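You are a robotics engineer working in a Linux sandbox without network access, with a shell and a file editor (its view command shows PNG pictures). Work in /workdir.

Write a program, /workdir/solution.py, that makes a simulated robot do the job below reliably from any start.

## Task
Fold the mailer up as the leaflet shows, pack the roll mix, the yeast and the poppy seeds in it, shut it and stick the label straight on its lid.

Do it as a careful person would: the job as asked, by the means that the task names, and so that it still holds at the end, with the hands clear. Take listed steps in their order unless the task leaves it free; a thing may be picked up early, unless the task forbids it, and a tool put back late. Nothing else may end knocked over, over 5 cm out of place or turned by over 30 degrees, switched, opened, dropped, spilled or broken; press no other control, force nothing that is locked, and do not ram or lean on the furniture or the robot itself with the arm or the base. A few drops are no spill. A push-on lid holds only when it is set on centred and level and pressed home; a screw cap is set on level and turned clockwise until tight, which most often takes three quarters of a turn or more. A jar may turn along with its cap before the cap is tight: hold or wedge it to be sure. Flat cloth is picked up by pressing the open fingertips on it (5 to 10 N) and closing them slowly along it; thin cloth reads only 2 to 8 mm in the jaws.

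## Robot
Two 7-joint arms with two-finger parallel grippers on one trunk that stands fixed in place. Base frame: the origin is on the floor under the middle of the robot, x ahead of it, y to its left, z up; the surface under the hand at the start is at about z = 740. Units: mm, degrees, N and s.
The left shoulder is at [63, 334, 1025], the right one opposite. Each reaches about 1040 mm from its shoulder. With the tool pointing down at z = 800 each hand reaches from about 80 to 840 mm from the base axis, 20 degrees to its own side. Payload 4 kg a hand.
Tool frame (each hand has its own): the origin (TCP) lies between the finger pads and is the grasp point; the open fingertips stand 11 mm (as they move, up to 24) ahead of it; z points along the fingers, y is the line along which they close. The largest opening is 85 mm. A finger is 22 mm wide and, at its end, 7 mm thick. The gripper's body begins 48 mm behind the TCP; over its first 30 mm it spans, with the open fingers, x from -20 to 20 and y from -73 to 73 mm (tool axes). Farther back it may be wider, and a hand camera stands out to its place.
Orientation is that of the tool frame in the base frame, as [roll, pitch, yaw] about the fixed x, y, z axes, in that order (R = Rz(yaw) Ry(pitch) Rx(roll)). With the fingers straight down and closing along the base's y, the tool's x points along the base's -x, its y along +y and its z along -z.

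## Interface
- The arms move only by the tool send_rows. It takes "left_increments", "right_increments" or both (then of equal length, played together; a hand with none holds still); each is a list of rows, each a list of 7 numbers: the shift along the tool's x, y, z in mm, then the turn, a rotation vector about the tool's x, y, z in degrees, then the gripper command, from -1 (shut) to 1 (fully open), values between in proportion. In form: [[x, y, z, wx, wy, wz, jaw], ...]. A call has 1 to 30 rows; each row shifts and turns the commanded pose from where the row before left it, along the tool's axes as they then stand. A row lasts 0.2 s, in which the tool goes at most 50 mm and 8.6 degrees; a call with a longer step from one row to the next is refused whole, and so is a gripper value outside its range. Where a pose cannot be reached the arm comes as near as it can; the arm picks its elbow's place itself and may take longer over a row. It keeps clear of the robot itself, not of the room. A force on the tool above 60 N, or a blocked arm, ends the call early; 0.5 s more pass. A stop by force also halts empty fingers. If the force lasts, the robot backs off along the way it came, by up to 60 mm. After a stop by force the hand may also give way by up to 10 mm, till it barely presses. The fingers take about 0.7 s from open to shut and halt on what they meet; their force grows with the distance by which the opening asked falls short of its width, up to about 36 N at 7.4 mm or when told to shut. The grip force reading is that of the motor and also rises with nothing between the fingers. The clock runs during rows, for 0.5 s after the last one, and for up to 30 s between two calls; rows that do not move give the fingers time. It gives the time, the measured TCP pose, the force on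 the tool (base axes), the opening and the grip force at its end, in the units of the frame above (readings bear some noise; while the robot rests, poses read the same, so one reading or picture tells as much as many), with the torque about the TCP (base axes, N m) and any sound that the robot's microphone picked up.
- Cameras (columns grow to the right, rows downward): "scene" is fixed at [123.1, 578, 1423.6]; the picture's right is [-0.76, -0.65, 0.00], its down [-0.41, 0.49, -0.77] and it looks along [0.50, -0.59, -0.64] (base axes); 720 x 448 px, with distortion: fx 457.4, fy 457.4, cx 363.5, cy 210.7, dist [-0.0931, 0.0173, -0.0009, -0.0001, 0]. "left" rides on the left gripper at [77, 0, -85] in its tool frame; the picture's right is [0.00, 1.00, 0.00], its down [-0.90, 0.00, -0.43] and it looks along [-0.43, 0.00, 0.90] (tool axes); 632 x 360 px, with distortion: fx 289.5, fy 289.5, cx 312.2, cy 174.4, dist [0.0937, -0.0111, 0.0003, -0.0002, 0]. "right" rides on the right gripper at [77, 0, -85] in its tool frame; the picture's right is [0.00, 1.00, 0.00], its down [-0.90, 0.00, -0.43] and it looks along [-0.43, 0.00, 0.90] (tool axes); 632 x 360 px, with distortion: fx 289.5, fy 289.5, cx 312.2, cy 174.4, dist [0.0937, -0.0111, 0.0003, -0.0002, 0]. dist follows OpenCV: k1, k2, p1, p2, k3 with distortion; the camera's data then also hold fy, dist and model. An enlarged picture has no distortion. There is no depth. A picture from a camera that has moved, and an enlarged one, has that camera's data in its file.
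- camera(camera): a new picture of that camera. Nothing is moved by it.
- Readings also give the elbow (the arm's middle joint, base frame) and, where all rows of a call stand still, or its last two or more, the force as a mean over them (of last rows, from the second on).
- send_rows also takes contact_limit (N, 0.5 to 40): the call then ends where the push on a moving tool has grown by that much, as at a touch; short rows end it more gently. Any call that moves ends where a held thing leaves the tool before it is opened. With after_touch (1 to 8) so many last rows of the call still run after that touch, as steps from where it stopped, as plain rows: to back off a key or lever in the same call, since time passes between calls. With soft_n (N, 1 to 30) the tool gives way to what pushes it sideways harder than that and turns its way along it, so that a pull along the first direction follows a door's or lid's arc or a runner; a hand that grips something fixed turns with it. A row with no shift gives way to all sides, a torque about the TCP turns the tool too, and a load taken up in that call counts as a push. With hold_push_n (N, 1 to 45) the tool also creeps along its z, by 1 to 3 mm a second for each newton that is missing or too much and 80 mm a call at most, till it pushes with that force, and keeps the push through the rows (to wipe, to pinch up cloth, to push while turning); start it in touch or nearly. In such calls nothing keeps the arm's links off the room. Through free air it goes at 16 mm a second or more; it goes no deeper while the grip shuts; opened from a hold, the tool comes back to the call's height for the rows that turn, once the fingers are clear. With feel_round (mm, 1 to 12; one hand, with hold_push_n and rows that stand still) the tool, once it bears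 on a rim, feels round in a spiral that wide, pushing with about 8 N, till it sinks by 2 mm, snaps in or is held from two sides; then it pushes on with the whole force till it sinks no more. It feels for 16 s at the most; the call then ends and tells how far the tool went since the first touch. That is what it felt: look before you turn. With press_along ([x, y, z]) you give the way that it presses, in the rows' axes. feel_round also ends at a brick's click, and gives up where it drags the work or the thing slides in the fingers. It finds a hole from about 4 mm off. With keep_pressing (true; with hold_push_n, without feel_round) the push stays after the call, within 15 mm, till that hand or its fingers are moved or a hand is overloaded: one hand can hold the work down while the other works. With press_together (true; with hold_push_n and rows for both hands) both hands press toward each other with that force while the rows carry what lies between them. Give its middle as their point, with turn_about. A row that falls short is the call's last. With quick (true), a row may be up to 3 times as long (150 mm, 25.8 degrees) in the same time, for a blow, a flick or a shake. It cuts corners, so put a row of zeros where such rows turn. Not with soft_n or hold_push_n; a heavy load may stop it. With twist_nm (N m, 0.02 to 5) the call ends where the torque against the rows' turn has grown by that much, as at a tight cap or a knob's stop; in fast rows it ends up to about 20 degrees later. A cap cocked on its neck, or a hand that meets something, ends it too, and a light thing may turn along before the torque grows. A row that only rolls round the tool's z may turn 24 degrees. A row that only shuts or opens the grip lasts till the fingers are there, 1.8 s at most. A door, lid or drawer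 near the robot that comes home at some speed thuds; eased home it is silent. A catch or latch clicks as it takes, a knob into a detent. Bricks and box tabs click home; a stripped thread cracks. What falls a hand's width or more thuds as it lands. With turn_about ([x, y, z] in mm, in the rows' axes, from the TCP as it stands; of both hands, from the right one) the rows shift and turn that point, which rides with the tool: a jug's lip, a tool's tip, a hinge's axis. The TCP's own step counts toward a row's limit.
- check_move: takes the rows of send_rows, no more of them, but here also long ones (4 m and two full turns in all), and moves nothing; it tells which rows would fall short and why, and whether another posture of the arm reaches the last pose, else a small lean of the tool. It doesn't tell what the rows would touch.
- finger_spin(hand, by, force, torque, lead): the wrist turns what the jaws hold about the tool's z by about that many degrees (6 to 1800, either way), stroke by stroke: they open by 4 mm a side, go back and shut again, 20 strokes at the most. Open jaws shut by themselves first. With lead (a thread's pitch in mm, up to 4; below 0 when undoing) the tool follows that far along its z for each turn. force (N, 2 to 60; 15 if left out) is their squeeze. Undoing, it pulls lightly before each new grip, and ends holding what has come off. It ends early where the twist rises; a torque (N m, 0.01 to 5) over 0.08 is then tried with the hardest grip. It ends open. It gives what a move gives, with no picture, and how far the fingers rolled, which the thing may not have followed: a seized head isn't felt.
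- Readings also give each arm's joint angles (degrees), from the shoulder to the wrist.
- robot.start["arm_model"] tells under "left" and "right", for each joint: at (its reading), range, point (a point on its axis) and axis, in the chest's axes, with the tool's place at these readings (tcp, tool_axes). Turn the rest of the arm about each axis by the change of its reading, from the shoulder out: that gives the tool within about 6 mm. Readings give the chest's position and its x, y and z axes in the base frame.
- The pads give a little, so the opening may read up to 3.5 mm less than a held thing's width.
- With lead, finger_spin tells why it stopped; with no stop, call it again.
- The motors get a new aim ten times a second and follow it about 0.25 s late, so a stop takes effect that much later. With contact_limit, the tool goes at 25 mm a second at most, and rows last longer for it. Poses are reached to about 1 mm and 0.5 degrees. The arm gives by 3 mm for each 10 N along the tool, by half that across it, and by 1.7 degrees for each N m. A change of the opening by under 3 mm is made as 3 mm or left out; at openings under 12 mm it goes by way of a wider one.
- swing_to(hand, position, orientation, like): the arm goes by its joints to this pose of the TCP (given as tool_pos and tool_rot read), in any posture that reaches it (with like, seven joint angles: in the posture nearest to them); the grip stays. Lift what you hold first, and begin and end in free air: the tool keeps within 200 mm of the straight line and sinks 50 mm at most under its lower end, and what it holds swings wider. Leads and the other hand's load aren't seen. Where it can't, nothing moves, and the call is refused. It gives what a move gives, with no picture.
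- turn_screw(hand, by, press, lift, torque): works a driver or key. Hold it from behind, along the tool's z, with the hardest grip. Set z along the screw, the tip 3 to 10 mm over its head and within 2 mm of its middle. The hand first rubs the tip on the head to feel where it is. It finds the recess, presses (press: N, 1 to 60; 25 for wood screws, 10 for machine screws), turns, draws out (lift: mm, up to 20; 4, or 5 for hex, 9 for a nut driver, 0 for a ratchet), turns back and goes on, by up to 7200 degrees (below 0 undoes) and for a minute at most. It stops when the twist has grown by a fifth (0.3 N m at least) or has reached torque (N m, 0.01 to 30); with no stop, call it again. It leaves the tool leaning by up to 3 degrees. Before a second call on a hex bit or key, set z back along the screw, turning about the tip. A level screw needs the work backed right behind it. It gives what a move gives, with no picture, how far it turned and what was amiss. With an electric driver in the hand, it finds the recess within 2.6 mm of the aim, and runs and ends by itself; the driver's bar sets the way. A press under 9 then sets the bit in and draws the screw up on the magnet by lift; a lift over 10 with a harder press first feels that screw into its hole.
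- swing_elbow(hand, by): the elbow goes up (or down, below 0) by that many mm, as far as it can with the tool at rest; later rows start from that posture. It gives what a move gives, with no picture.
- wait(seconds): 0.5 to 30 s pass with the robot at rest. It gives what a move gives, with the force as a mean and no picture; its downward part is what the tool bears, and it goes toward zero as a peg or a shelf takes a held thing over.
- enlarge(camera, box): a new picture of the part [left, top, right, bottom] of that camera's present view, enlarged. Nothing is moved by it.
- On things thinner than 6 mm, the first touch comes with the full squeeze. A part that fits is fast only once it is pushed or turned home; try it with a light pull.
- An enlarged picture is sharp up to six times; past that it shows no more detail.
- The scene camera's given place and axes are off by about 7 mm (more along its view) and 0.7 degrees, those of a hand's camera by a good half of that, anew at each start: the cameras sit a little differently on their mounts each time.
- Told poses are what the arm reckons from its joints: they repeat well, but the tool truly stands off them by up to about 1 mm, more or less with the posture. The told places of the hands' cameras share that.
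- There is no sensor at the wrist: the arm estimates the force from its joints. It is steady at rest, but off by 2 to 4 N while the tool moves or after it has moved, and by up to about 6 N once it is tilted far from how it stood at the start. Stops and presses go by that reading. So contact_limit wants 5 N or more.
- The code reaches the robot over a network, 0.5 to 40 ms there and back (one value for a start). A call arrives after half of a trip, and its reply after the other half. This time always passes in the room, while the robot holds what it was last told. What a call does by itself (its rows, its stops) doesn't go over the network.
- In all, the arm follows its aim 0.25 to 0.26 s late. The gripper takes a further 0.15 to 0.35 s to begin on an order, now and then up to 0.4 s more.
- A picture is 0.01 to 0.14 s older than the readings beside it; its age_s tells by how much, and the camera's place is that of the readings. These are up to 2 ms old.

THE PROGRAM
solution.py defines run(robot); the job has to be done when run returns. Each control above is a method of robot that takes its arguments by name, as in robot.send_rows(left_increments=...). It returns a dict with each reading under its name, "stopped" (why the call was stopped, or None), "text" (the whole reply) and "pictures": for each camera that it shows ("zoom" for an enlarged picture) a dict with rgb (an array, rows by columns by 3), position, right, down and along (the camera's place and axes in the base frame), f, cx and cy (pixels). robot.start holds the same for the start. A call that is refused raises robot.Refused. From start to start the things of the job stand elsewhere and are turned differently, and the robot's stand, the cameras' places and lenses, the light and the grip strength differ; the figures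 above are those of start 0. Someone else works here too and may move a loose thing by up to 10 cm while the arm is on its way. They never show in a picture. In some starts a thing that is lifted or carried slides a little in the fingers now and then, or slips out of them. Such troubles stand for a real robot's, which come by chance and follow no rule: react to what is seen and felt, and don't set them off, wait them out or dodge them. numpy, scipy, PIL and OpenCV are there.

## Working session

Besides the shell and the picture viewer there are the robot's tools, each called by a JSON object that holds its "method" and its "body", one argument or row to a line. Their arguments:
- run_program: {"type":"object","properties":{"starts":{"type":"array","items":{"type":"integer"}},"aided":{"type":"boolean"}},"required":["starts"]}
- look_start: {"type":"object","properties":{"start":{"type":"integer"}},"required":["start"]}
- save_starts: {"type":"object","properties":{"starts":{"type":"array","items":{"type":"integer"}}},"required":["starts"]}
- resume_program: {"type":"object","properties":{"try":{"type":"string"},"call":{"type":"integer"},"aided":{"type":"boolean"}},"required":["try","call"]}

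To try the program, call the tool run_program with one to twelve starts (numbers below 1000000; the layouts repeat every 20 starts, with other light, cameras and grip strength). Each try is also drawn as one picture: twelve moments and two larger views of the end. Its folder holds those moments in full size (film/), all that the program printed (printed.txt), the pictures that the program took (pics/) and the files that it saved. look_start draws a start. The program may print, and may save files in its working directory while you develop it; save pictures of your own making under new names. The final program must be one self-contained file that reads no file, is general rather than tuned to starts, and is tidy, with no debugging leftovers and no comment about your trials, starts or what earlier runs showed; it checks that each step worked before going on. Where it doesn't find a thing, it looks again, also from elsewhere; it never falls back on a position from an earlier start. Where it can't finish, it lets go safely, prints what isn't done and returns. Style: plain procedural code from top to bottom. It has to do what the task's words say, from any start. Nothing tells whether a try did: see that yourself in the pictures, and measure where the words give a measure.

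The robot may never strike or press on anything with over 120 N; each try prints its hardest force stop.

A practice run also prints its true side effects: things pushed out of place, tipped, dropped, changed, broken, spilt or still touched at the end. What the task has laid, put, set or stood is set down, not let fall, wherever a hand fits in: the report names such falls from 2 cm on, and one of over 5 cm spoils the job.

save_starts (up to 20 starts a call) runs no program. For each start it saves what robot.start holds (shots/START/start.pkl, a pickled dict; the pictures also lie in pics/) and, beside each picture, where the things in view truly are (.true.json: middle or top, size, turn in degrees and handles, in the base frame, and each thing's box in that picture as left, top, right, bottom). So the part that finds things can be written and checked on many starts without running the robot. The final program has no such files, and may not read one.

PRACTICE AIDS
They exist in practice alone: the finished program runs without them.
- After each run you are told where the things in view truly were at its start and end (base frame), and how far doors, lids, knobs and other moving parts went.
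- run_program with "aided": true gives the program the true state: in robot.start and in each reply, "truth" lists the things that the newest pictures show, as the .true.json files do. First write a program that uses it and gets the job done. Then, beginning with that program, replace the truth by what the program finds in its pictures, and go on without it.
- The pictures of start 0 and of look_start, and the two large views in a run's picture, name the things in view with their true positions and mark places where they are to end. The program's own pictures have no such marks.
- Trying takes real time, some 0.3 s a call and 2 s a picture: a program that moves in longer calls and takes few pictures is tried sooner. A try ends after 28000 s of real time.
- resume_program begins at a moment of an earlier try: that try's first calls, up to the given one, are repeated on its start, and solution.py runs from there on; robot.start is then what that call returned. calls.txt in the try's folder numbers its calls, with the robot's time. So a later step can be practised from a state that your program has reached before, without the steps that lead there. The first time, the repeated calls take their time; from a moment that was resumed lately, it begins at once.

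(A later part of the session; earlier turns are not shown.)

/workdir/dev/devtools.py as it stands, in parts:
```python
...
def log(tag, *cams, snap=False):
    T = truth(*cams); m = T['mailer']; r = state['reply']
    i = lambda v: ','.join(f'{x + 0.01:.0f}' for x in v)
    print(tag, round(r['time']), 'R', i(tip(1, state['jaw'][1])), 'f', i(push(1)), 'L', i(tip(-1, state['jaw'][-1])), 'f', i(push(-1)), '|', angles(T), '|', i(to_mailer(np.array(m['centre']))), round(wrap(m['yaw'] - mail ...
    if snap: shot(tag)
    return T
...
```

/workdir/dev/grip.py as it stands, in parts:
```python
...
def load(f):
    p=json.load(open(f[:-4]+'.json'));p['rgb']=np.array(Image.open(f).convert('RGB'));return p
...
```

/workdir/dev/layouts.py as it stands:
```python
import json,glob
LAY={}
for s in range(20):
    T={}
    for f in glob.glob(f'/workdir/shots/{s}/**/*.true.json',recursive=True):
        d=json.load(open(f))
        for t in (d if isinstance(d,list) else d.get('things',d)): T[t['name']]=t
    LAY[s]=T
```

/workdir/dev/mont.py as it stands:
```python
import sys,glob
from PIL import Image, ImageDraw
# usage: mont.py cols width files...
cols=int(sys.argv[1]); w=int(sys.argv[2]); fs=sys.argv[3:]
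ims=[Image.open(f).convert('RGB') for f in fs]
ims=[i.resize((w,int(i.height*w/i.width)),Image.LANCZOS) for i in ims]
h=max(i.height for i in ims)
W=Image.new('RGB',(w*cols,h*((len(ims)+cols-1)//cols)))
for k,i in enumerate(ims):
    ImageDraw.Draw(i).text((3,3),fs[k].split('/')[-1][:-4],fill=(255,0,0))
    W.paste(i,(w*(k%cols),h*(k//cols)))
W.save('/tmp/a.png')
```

{"method": "resume_program", "body": {
  "try": "039_start1",
  "call": 589,
  "aided": true
}}

```text
start 1: the program ran to its end; ended at 861 s after 71 calls; force stops 0; side effects: none; picture: runs/051_start1/film.png
truly, at the start (base frame, mm): mailer middle [401.0, 103.0, 741.0], turned -104.0 degrees; roll mix middle [614.0, 396.0, 756.0], turned -65.0 degrees; mailer inside top [405.0, 102.0, 743.0], turned -104.0 degrees; yeast middle [407.0, 440.0, 750.0], turned -83.0 degrees; poppy seeds middle [559.0, 270.0, 750.0], turned 98.0 degrees; label middle [534.0, -235.0, 815.0], turned -78.0 degrees; mailer right back ear middle [456.0, -36.0, 741.0], turned to 0.0 degrees (shut 90.0, open 0.0); mailer right lid wing middle [546.0, -44.0, 741.0], turned to 0.0 degrees (shut 90.0, open 0.0); mailer right wall top middle [363.0, -53.0, 741.0], turned to 0.0 degrees (shut 90.0, open 0.0); mailer right outer wall middle [370.0, -21.0, 741.0], turned to -0.0 degrees (shut 90.0, open 0.0); mailer right inner wall middle [355.0, -84.0, 741.0], turned to 0.0 degrees (shut 90.0, open 0.0); label feeder middle [569.0, -227.0, 777.0], turned -78.0 degrees; mailer back wall middle [486.0, 82.0, 741.0], turned to -0.0 degrees (shut 90.0, open 0.0); mailer lid middle [570.0, 61.0, 741.0], turned to -0.0 degrees (shut 90.0, open 0.0); mailer right front ear middle [288.0, 6.0, 741.0],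 turned to -0.0 degrees (shut 90.0, open 0.0); mailer left inner wall middle [446.0, 289.0, 741.0], turned to 0.0 degrees (shut 90.0, open 0.0)
truly, at the end (base frame, mm): mailer middle [558.0, 77.0, 741.0], turned -92.0 degrees; mailer inside top [562.0, 77.0, 743.0], turned -92.0 degrees; label middle [561.0, 53.0, 800.0], turned -91.0 degrees; mailer left wall top middle [562.0, 172.0, 800.0], turned to 83.4 degrees (shut 90.0, open 0.0); mailer left lid wing middle [562.0, 162.0, 776.0], turned to 95.2 degrees (shut 90.0, open 0.0); mailer left inner wall middle [562.0, 168.0, 772.0], turned to 95.9 degrees (shut 90.0, open 0.0); mailer left outer wall middle [562.0, 175.0, 771.0], turned to 89.6 degrees (shut 90.0, open 0.0); mailer left front ear middle [529.0, 173.0, 769.0], turned to 89.5 degrees (shut 90.0, open 0.0); mailer lid middle [559.0, 77.0, 797.0], turned to 91.5 degrees (shut 90.0, open 0.0); mailer tuck flap middle [502.0, 79.0, 769.0], turned to 88.0 degrees (shut 90.0, open 0.0); mailer front wall middle [499.0, 79.0, 770.0], turned to 89.6 degrees (shut 90.0, open 0.0); mailer back wall middle [617.0, 75.0, 771.0], turned to 90.8 degrees (shut 90.0, open 0.0); mailer right wall top middle [555.0, -18.0, 800.0], turned to 81.4 degrees (shut 90.0, open 0.0); mailer right outer wall middle [555.0, -21.0, 771.0], turned to 89.6 degrees (shut 90.0, open 0.0); mailer right lid wing middle [556.0, -8.0, 776.0], turned to 95.5 degrees (shut 90.0, open 0.0); mailer right inner wall middle [555.0, -14.0, 772.0], turned to 97.8 degrees (shut 90.0, open 0.0)
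truly, parts that move: mailer right back ear turns from 90 (shut) to 0 (open) degrees: 0 at the start, 0 to 0 on the way, 0 at the end; mailer right lid wing turns from 90 (shut) to 0 (open) degrees: 0 at the start, 0 to 95.7 on the way, 95.5 at the end; mailer right wall top turns from 90 (shut) to 0 (open) degrees: 0 at the start, 0 to 81.7 on the way, 81.4 at the end; mailer right outer wall turns from 90 (shut) to 0 (open) degrees: -0 at the start, -0 to 89.6 on the way, 89.6 at the end; mailer right inner wall turns from 90 (shut) to 0 (open) degrees: 0 at the start, 0 to 97.8 on the way, 97.8 at the end; mailer back wall turns from 90 (shut) to 0 (open) degrees: -0 at the start, -0 to 91.1 on the way, 90.8 at the end; mailer lid turns from 90 (shut) to 0 (open) degrees: -0 at the start, -0 to 91.5 on the way, 91.5 at the end; mailer right front ear turns from 90 (shut) to 0 (open) degrees: -0 at the start, -0 to -0 on the way, -0 at the end
pushed 791 R 330,1,270 f -0,-1,3 L -0,47,143 f -1,-1,0 | FW=90 | 0,142,1 0 0
hang [ 16.7   7.6 144. ] -88.0 28 [857.0, 912.0] 0.4 [ 1.9 -1.4 -3.7]
z60 [ 17.8   6.6 104. ] -88.0 28 [817.0, 872.0] 0.4 [ 0.8 -2.  -1.7]
z45 [17.8  6.6 89. ] -88.0 29 [801.0, 857.0] 0.4 [ 0.9 -1.1 -2. ]
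z35 [19.8  6.7 81. ] -91.0 22 [801.0, 842.0] 0.4 [ 0.1 -1.1 -2.9]
z25 [21.8  5.8 76. ] -92.0 17 [801.0, 832.0] 0.4 [ 0.8 -1.  -2.5]
z15 [21.8  4.8 72. ] -92.0 11 [801.0, 823.0] 0.4 [ 0.4 -1.2 -2.3]
z10 [21.8  4.8 71. ] -92.0 9 [801.0, 821.0] 0.4 [ 1.8 -1.3  2.4]
pressed [22.9  3.8 69. ] -92.0 18 [798.0, 821.0] 0.4 [ 2.  -1.8  1.7]
opened [22.9  3.8 71. ] -92.0 3 [797.0, 825.0] 14.8 [ 0.3 -1.1  8.1]
out6 [22.9  3.8 66. ] -92.0 3 [797.0, 815.0] 16.0 [-0.1 -1.3 -3. ]
out15 [23.9  3.8 61. ] -92.0 3 [797.0, 804.0] 16.0 [ 0.6 -0.4 -3.1]
out40 [23.9  3.8 60. ] -91.0 2 [797.0, 804.0] 16.0 [ 1.4 -1.2 -2.9]
end [23.9  3.8 60. ] -91.0 2 [797.0, 802.0] 16.0 [ 0.8 -1.1 -3.2]
real 151
```

```bash
cd /workdir && python3 dev/mont.py 3 500 $(ls runs/051_start1/s*.png | sed -n '1p;3p;5p;7,9p;11,13p')
```

```text
(no output)
```

View /tmp/a.png

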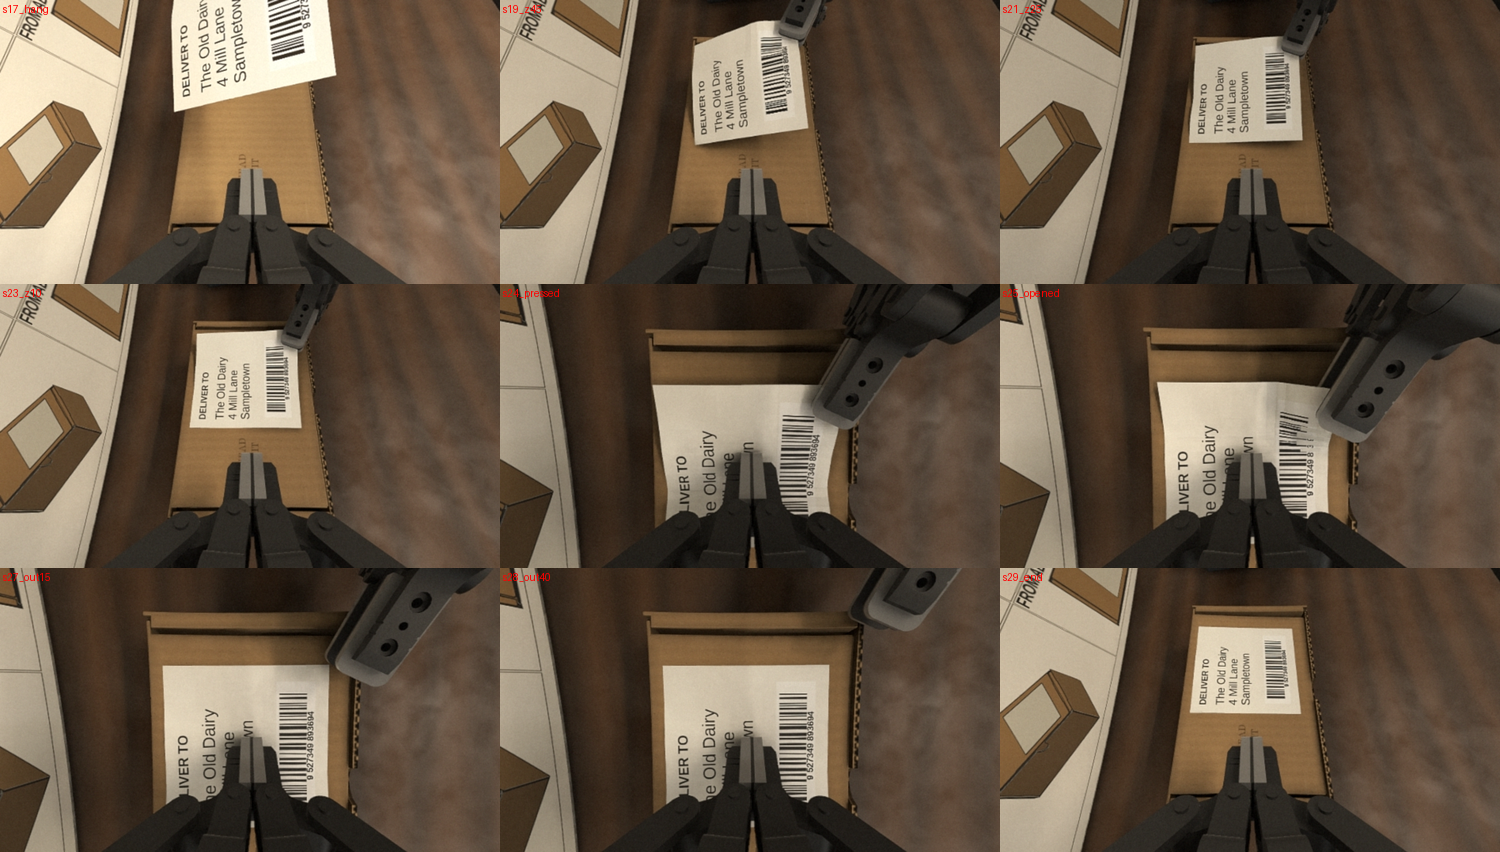

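```bash
cd /workdir
ls shots/0 shots/0/pics; python3 - <<'E'
import pickle,numpy as np,cv2
exec(open('/workdir/dev/layouts.py').read())
print({s:(LAY[s]['mailer']['centre'][2],tuple(LAY[s]['mailer']['size'])) for s in LAY})
d=pickle.load(open('/workdir/shots/0/start.pkl','rb')); print(d.keys()); print({k:(v if k!='rgb' else v.shape) for k,v in d['pictures']['left'].items()})
rows=[]
for s in range(0,20,2):
    d=pickle.load(open(f'/workdir/shots/{s}/start.pkl','rb'))
    im=d['pictures']['scene']['rgb']; f=cv2.GaussianBlur(im.astype(np.float32),(0,0),1.0)+4
    r,g,b=np.log(f).transpose(2,0,1)
    y=(g-b)-(r-g)*1.0
    m=np.clip((y+0.25)*300,0,255).astype(np.uint8)
    rows.append(np.hstack([cv2.resize(im,(390,243)),cv2.cvtColor(cv2.resize(m,(390,243)),cv2.COLOR_GRAY2RGB)]))
im=np.vstack([np.hstack(rows[i:i+2]) for i in range(0,10,2)])
cv2.imwrite('/tmp/a.png',im[...,::-1])
E
```

```text
shots/0:
pics
start.pkl

shots/0/pics:
000_left.json
000_left.png
000_left.true.json
000_right.json
000_right.png
000_right.true.json
000_scene.json
000_scene.png
000_scene.true.json
{0: (741.0, (196.0, 118.0, 3.0)), 1: (741.0, (196.0, 118.0, 3.0)), 2: (741.0, (196.0, 118.0, 3.0)), 3: (741.0, (196.0, 118.0, 3.0)), 4: (741.0, (196.0, 118.0, 3.0)), 5: (741.0, (196.0, 118.0, 3.0)), 6: (741.0, (196.0, 118.0, 3.0)), 7: (741.0, (196.0, 118.0, 3.0)), 8: (741.0, (196.0, 118.0, 3.0)), 9: (741.0, (196.0, 118.0, 3.0)), 10: (741.0, (196.0, 118.0, 3.0)), 11: (741.0, (196.0, 118.0, 3.0)), 12: (741.0, (196.0, 118.0, 3.0)), 13: (741.0, (196.0, 118.0, 3.0)), 14: (741.0, (196.0, 118.0, 3.0)), 15: (741.0, (196.0, 118.0, 3.0)), 16: (741.0, (196.0, 118.0, 3.0)), 17: (741.0, (196.0, 118.0, 3.0)), 18: (741.0, (196.0, 118.0, 3.0)), 19: (741.0, (196.0, 118.0, 3.0))}
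dict_keys(['stopped', 'text', 'time', 'left_tool_pos', 'left_tool_rot', 'left_wrist_force', 'left_ft_torque', 'left_gripper_width', 'left_grip_force', 'left_joint angles', 'left_elbow', 'right_tool_pos', 'right_tool_rot', 'right_wrist_force', 'right_ft_torque', 'right_gripper_width', 'right_grip_force', 'right_joint angles', 'right_elbow', 'chest position', 'chest axes', 'pictures', 'arm_model'])
{'position': array([ 422.8,  380.3, 1085.6]), 'right': array([-0.0024,  1.    , -0.0029]), 'down': array([0.9022, 0.0034, 0.4313]), 'along': array([ 0.4313, -0.0016, -0.9022]), 'f': 289.5, 'cx': 312.2, 'cy': 174.4, 'fy': 289.5, 'dist': array([ 0.0937, -0.0111,  0.0003, -0.0002,  0.    ]), 'model': 'radial', 'age_s': 0.023, 'rgb': (360, 632, 3)}
```

View /tmp/a.png

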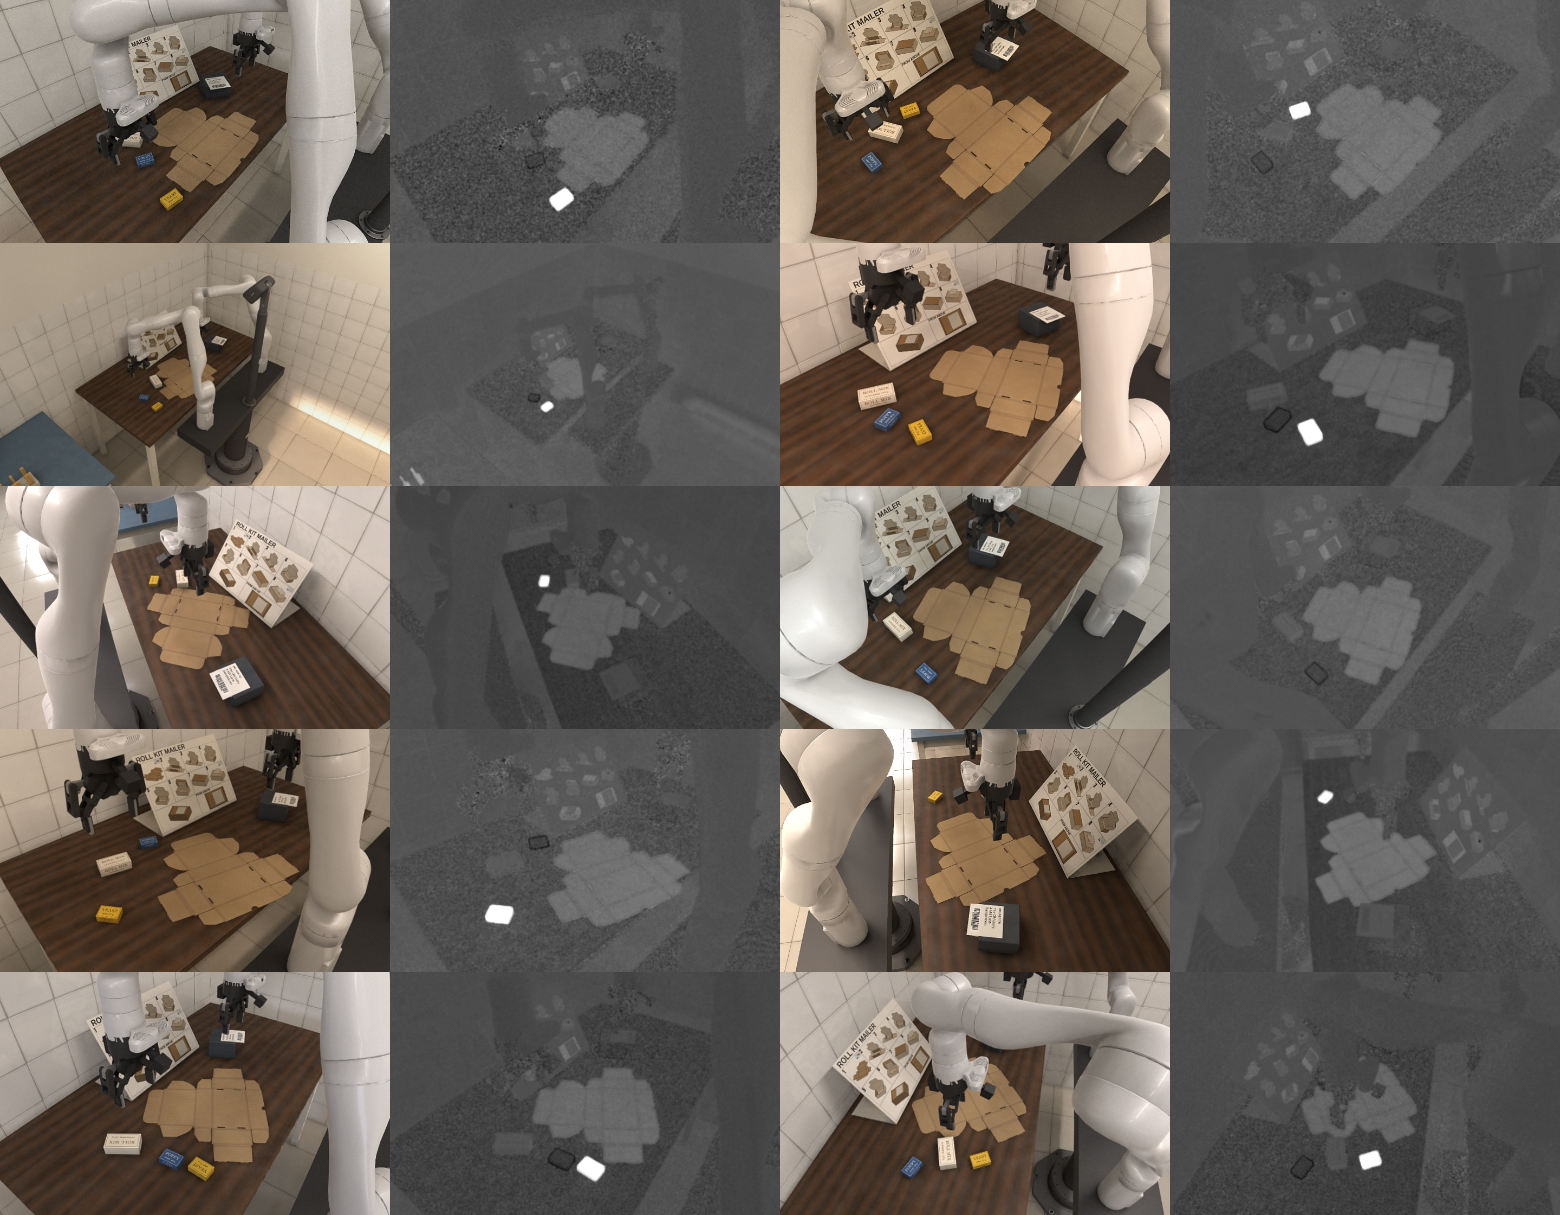

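```bash
cd /workdir && ls -la . dev && cat dev/mk.sh && wc -l dev/*.py
```

```text
.:
total 76
drwxr-xr-x  8 agent agent  4096 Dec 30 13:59 .
drwxr-xr-x 22 root  root   4096 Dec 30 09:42 ..
drwxr-xr-x  2 agent agent  4096 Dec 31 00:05 __pycache__
drwxr-xr-x  2 agent agent  4096 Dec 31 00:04 dev
drwxr-xr-x  2 agent agent  4096 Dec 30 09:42 pics
drwxr-xr-x 53 agent agent  4096 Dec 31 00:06 runs
drwxr-xr-x 22 agent agent  4096 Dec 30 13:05 shots
-rw-r--r--  1 agent agent 35907 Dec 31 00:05 solution.py
drwxr-xr-x  3 agent agent  4096 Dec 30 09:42 start0

dev:
total 92
drwxr-xr-x 2 agent agent  4096 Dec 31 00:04 .
drwxr-xr-x 8 agent agent  4096 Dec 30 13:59 ..
-rw-r--r-- 1 agent agent 10528 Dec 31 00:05 core.py
-rw-r--r-- 1 agent agent  3393 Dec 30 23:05 devtools.py
-rw-r--r-- 1 agent agent   363 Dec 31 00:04 e1.py
-rw-r--r-- 1 agent agent   336 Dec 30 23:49 e1_full.py
-rw-r--r-- 1 agent agent 10946 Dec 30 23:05 fold.py
-rw-r--r-- 1 agent agent  1958 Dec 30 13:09 geo.py
-rw-r--r-- 1 agent agent  1149 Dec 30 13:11 grip.py
-rw-r--r-- 1 agent agent  2650 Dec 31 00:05 label.py
-rw-r--r-- 1 agent agent   254 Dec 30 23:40 layouts.py
-rw-r--r-- 1 agent agent  5715 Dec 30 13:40 lib0.py
-rwxr-xr-x 1 agent agent   650 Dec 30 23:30 mk.sh
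-rw-r--r-- 1 agent agent  4093 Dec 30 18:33 model.py
-rw-r--r-- 1 agent agent   511 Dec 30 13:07 mont.py
-rw-r--r-- 1 agent agent  2818 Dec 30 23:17 pack.py
-rw-r--r-- 1 agent agent  3537 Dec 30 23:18 shut.py
-rw-r--r-- 1 agent agent  1096 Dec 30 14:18 top.py
#!/bin/sh
# mk.sh [runnumber step]  -> solution.py ; with args embeds that checkpoint and prints try + call
cd /workdir/dev
python3 - "$@" > /tmp/resume.py <<'P'
import sys,glob,pickle,base64
if len(sys.argv)>2:
    d=glob.glob('/workdir/runs/%03d_*'%int(sys.argv[1]))[0]; b=open(f'{d}/ck_{sys.argv[2]}.pkl','rb').read()
    print('RESUME =',repr(base64.b64encode(b).decode())); print('try',d.split('/')[-1],'call',pickle.loads(b)[1],file=sys.stderr)
else: print('RESUME = None')
P
cat core.py devtools.py /tmp/resume.py $(ls see.py fold.py pack.py shut.py label.py 2>/dev/null) e1.py > ../solution.py; python3 -m py_compile ../solution.py; date +%T
  285 dev/core.py
   63 dev/devtools.py
    6 dev/e1.py
    6 dev/e1_full.py
  283 dev/fold.py
   37 dev/geo.py
   23 dev/grip.py
   75 dev/label.py
    8 dev/layouts.py
  122 dev/lib0.py
   73 dev/model.py
   12 dev/mont.py
   67 dev/pack.py
  103 dev/shut.py
   19 dev/top.py
 1182 total
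```

```bash
cd /workdir && cat dev/core.py dev/devtools.py
```

```text
import re

import numpy as np
import cv2
from scipy.optimize import least_squares
from scipy.spatial.transform import Rotation

X, Y, Z = np.eye(3)
HANDS = {1: 'right', -1: 'left'}
JOINT_LIMITS = np.array([175, 126, 175, 145, 175, 117, 175.])
state = {}


class Failed(Exception):
    """A step did not work and cannot be put right."""


def vec(*values):
    return np.array(values, float)


def unit(v):
    v = np.asarray(v, float)
    return v / np.linalg.norm(v)


def turn(axis, degrees):
    return Rotation.from_rotvec(unit(axis) * np.radians(degrees)).as_matrix()


def sin(degrees):
    return np.sin(np.radians(degrees))


def cos(degrees):
    return np.cos(np.radians(degrees))


def wrap(degrees, period=360):
    return (degrees + period / 2) % period - period / 2


# ---------------------------------------------------------------- the arms

def measured(s):
    reply, name = state['reply'], HANDS[s]
    return (np.array(reply[name + '_tool_pos'], float),
            Rotation.from_euler('xyz', reply[name + '_tool_rot'], degrees=True).as_matrix())


def force(s):
    return np.array(state['reply'][HANDS[s] + '_wrist_force'], float)


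def opening(s):
    return state['reply'][HANDS[s] + '_gripper_width']


def begin(robot):
    state.clear()
    state.update(robot=robot, reply=robot.start, table=740.0, clicks=0)
    state['aim'] = {s: measured(s) for s in HANDS}
    state['jaw'] = {s: float(np.clip(opening(s), 0, 85)) for s in HANDS}


def tip_length(width):
    """How far the fingertips stand ahead of the tool's origin at an opening."""
    return np.sqrt(57.5 ** 2 - (width / 2 - 5.5) ** 2) - 33.2


def blend(a, b, k):
    swing = Rotation.from_matrix(a[1].T @ b[1]).as_rotvec()
    return a[0] + (b[0] - a[0]) * k, a[1] @ Rotation.from_rotvec(swing * k).as_matrix()


def row_count(a, b, step, angle):
    swing = np.degrees(Rotation.from_matrix(a[1].T @ b[1]).magnitude())
    return int(np.ceil(max(1, np.linalg.norm(b[0] - a[0]) / step, swing / angle) - 1e-6))


def send(tracks, carrying=False, **options):
    """Play one pose per row. A hand without a track gets rows that stand still, so that it keeps its push.

    Returns False if a touch that was asked for ended the move or if a carried thing was lost."""
    count = max(len(track) for track in tracks.values())
    tracks = {s: tracks.get(s, [state['aim'][s]] * count) for s in HANDS}
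    first = 0
    while first < count:
        rows, last = {}, min(count, first + 30)
        for s, name in HANDS.items():
            rows[name + '_increments'] = [
                [*(a[1].T @ (b[0] - a[0])).round(5).tolist(),
                 *Rotation.from_matrix(a[1].T @ b[1]).as_rotvec(degrees=True).round(5).tolist(), state['jaw'][s] / 42.5 - 1]
                for a, b in zip([state['aim'][s]] + tracks[s][first:last], tracks[s][first:last])]
        reply = state['reply'] = state['robot'].send_rows(**rows, **options)
        trace(reply)
        state['clicks'] += sum(line.count('click') for line in reply['text'].splitlines() if line.startswith('heard'))
        why = reply['stopped'] or ('out of reach' if 'out of reach' in reply['text'] else None)
        if why is None:
            state['aim'].update({s: tracks[s][last - 1] for s in HANDS})
            first = last
            continue
        for s in HANDS:
            if np.linalg.norm(force(s)) < 15 or 'limit' in why:
                state['aim'][s] = measured(s)
        if 'as much as was asked' in why or ('left the tool' in why and carrying):
            return False
        if 'left the tool' not in why:
            raise Failed('an arm was stopped: ' + why)
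        first = min(count - 1, first + int(re.search(r'row (\d+)', why).group(1)) - 1)
        move_both({s: [tracks[s][first]] for s in HANDS}, step=20)
        first += 1
    return True


def move_both(ways, step=40, angle=8, **options):
    """Take each hand through its list of poses; the lists are equally long and played together."""
    tracks = {s: [] for s in ways}
    for i in range(len(next(iter(ways.values())))):
        starts = {s: ways[s][i - 1] if i else state['aim'][s] for s in ways}
        count = max(row_count(starts[s], ways[s][i], step, angle) for s in ways)
        for s in ways:
            tracks[s] += [blend(starts[s], ways[s][i], (k + 1) / count) for k in range(count)]
    return send(tracks, **options)


def move(s, *poses, **options):
    return move_both({s: poses}, **options)


def shift(s, by, **options):
    position, axes = state['aim'][s]
    return move(s, (position + by, axes), **options)


def stay(seconds):
    return send({1: [state['aim'][1]] * max(1, round(seconds / 0.2))})


def set_jaw(s, width):
    state['jaw'][s] = float(width)
    stay(1.2)


def posture(s, pose, swivel):
    """Joint angles for a tool pose with the elbow swung outward by so many degrees, or None."""
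    position, axes = pose
    shoulder = vec(60, -330 * s, 1025)
    wrist = position - 309.5 * axes[:, 2]
    span = np.linalg.norm(wrist - shoulder)
    if not 250 < span < 730:
        return None
    line = (wrist - shoulder) / span
    along = (420.8 ** 2 - 314.3 ** 2 + span ** 2) / (2 * span)
    elbow = shoulder + along * line + np.sqrt(420.8 ** 2 - along ** 2) * (turn(line, s * swivel) @ unit(Z - line * line[2]))
    frame, angles = np.eye(3), []
    for link in (elbow - shoulder, wrist - elbow, axes[:, 2]):
        x, y, z = frame.T @ unit(link)
        about_z, about_y = np.degrees(np.arctan2(y, x)), np.degrees(np.arccos(np.clip(z, -1, 1)))
        frame = frame @ turn(Z, about_z) @ turn(Y, about_y)
        angles += [about_z, about_y]
    x, y, _ = -frame.T @ axes[:, 0]
    return vec(*angles, np.degrees(np.arctan2(y, x))) * [s, 1, -s, 1, -s, 1, -s]


def best_swivel(s, poses):
    """The elbow's place that keeps the joints farthest from their ends through these poses, and that margin."""
    best = (-np.inf, 20, -180)
    for swivel in range(-20, 71, 10):
        joints = [posture(s, pose, swivel) for pose in poses]
        if any(q is None for q in joints):
            continue
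        margin = (JOINT_LIMITS - np.abs(np.unwrap(joints, period=360, axis=0))).min()
        best = max(best, (min(margin, 20) - 0.2 * abs(swivel - 20), swivel, margin))
    return best[1:]


def swing(s, *poses):
    """Go by the joints to the first pose, in a posture that also suits the others."""
    position, axes = poses[0]
    swivel, margin = best_swivel(s, poses)
    like = posture(s, poses[0], swivel)
    if like is None:
        raise Failed('a pose is out of reach')
    state['reply'] = state['robot'].swing_to(
        hand=HANDS[s], position=position.tolist(), like=like.tolist(),
        orientation=Rotation.from_matrix(axes).as_euler('xyz', degrees=True).tolist())
    trace(state['reply'], f'swing {s} sw {swivel} margin {margin:.0f}' if margin < 12 else None)
    state['aim'][s] = poses[0]


# ---------------------------------------------------------------- poses in the mailer's frame
# u points to the mailer's right, v to its back (the lid), z up; the origin is on the table under the base's middle.

def set_mailer(x, y, yaw):
    state['origin'], state['frame'] = vec(x, y, state['table']), turn(Z, yaw)


def to_world(point):
    return state['origin'] + state['frame'] @ np.asarray(point, float)


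def to_mailer(point):
    return state['frame'].T @ (point - state['origin'])


def stance(camera, lean_u=0, lean_v=0):
    """Tool axes: the hand leans from its fingertips toward +u and +v by these angles, its camera stands out that way."""
    z = -unit([np.tan(np.radians(lean_u)), np.tan(np.radians(lean_v)), 1])
    x = unit(np.asarray(camera, float) - z * (z @ camera))
    return np.column_stack([x, np.cross(z, x), z])


def spot(axes, width=0, lead=None, pad=None):
    """A point of the fingertips in the tool's frame: their middle, the middle of the outer edge that leads
    in a direction, or the end of the pad that faces a direction."""
    point = vec(0, 0, tip_length(width))
    if lead is not None:
        x, y, _ = axes.T @ np.asarray(lead, float)
        point += [11 * np.sign(x), 0, 0] if abs(x) > abs(y) else [0, (7 + width / 2) * np.sign(y), 0]
    if pad is not None:
        point[1] -= width / 2 * np.sign(axes[:, 1] @ pad)
    return point


def at(point, axes, width=0, **which):
    world = state['frame'] @ axes
    return to_world(point) - world @ spot(axes, width, **which), world


def tip(s, width=0, **which):
    position, axes = measured(s)
    return to_mailer(position + axes @ spot(state['frame'].T @ axes, width, **which))


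def push(s):
    """The force with which a hand pushes, in the mailer's frame."""
    return -state['frame'].T @ force(s)


def park_pose(s, axes):
    return vec(400, np.clip(state['origin'][1] - s * 330, -520, 520), state['table'] + 290), axes


def park(s):
    position, axes = state['aim'][s]
    rest = park_pose(s, axes)
    move(s, (vec(*position[:2], max(position[2], rest[0][2] - 100)), axes), rest)


def prepare(s, width, *poses):
    """Turn a hand at its parking place into the stance of the work to come."""
    state['jaw'][s] = float(width)
    park(s)
    swing(s, park_pose(s, poses[0][1]), *poses)


def above(pose, height):
    return pose[0] + Z * height, pose[1]


def press_down(newtons, *hands):
    """Press the fingertips, which stand just over the work, straight down on it."""
    stay(0.4)
    free = {s: force(s) for s in hands}
    inward = {s: unit((vec(60, -330 * s, 0) - state['aim'][s][0]) * [1, 1, 0]) for s in hands}
    steps = {s: -Z * (4 + newtons / 6) + inward[s] * newtons / 20 for s in hands}
    for _ in range(7):
        move_both({s: [(state['aim'][s][0] + steps[s], state['aim'][s][1])] for s in hands}, step=5)
        loads = {s: force(s) - free[s] for s in hands}
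        if all(abs(newtons - load[2]) < 3 and np.hypot(*load[:2]) < 3 for load in loads.values()):
            return
        for s, load in loads.items():
            depth = np.clip((newtons - load[2]) / 2.2, -8, 9)
            steps[s] = -Z * depth + inward[s] * depth * 0.3 + load * [0.25, 0.25, 0]


def rise(height, *hands):
    """Take hands straight up until their fingertips are this far over the table."""
    ways = {}
    for s in hands:
        position, axes = measured(s)[0], state['aim'][s][1]
        lacking = state['table'] + height - (position + axes @ spot(axes, state['jaw'][s]))[2]
        ways[s] = [(position + Z * min(5, max(lacking, 0)), axes), (position + Z * max(lacking, 0), axes)]
    move_both(ways, step=30)


# ---------------------------------------------------------------- DEV
import time as _time
np.set_printoptions(suppress=True, linewidth=200, precision=1)
def trace(r, extra=None):
    rem = [l[:170] for l in r['text'].split('\n') if not l.startswith(('time', 'left_', 'right_', 'chest', 'left joints', 'right joints', 'stops so far'))]
    if extra: rem.append(extra)
    if rem: print('  !', round(r['time']), [x.replace('the held thing left the tool; the commanded pose is now the measured one', 'LEFT')[:110] for x in rem])
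def truth(*cams):
    T = {}
    for c in cams or ('scene',):
        T.update({t['name']: t for t in state['robot'].camera(camera=c)['truth']})
    return T
def short(n): return ''.join(w[0] for w in n.split()[1:]).upper()
def angles(T):
    last = state.setdefault('angles', {}); out = []
    for n, t in sorted(T.items()):
        if 'now' in t and abs(t['now'] - last.get(n, 0)) > 0.9: out.append(f"{short(n)}={t['now']:.0f}"); last[n] = t['now']
    return ' '.join(out)
def true_mailer():
    t = truth()['mailer']; set_mailer(t['centre'][0], t['centre'][1], t['yaw'])
def log(tag, *cams, snap=False):
    T = truth(*cams); m = T['mailer']; r = state['reply']
    i = lambda v: ','.join(f'{x + 0.01:.0f}' for x in v)
    print(tag, round(r['time']), 'R', i(tip(1, state['jaw'][1])), 'f', i(push(1)), 'L', i(tip(-1, state['jaw'][-1])), 'f', i(push(-1)), '|', angles(T), '|', i(to_mailer(np.array(m['centre']))), round(wrap(m['yaw'] - mailer_pose()[2])), m['tilt'])
    if snap: shot(tag)
    return T
def shot(tag, size=230, point=(0, 20, 60)):
    from PIL import Image
    p = state['robot'].start['pictures']['scene'] if 'scene' in state['robot'].start['pictures'] else state['robot'].camera(camera='scene')['pictures']['scene']
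    d = to_world(point) - p['position']; z = d @ p['along']
    x, y, w = p['cx'] + p['f'] * (d @ p['right']) / z, p['cy'] + p['f'] * (d @ p['down']) / z, p['f'] * size / z
    x, y = np.clip(x, w, 720 - w), np.clip(y, w * .625, 448 - w * .625)
    r = state['robot'].enlarge(camera='scene', box=[int(x - w), int(y - w * .625), int(x + w), int(y + w * .625)])
    state['n'] = state.get('n', 0) + 1
    Image.fromarray(r['pictures']['zoom']['rgb']).save(f"s{state['n']:02d}_{tag}.png")
import pickle as _pickle, base64 as _b64
class Counted:
    def __init__(s, robot, n): s.r, s.n, s.start, s.Refused = robot, n, robot.start, robot.Refused
    def __getattr__(s, k):
        def f(**kw):
            s.n += 1
            return getattr(s.r, k)(**kw)
        return f
def dev_run(robot, steps):
    t0 = _time.time()
    names = [f.__name__ for f in steps]
    if RESUME:
        name, n, saved = _pickle.loads(_b64.b64decode(RESUME))
        state['clicks'] = 0; state.update(saved); state['robot'] = Counted(robot, n); state['reply'] = robot.start
        steps = steps[names.index(name):] if name in names else steps[[i for i, k in enumerate(names) if k == saved['last']][0] + 1:]
    else:
        begin(Counted(robot, 0))
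    def ck(name):
        _pickle.dump((name, state['robot'].n, {k: v for k, v in state.items() if k not in ('robot', 'reply')}), open(f'ck_{name}.pkl', 'wb'))
    for f in steps:
        ck(f.__name__)
        try: f()
        except Failed as e: print('FAILED in', f.__name__, e); shot('failed'); return
        state['last'] = f.__name__
    ck('end')
    print('real', round(_time.time() - t0))
```

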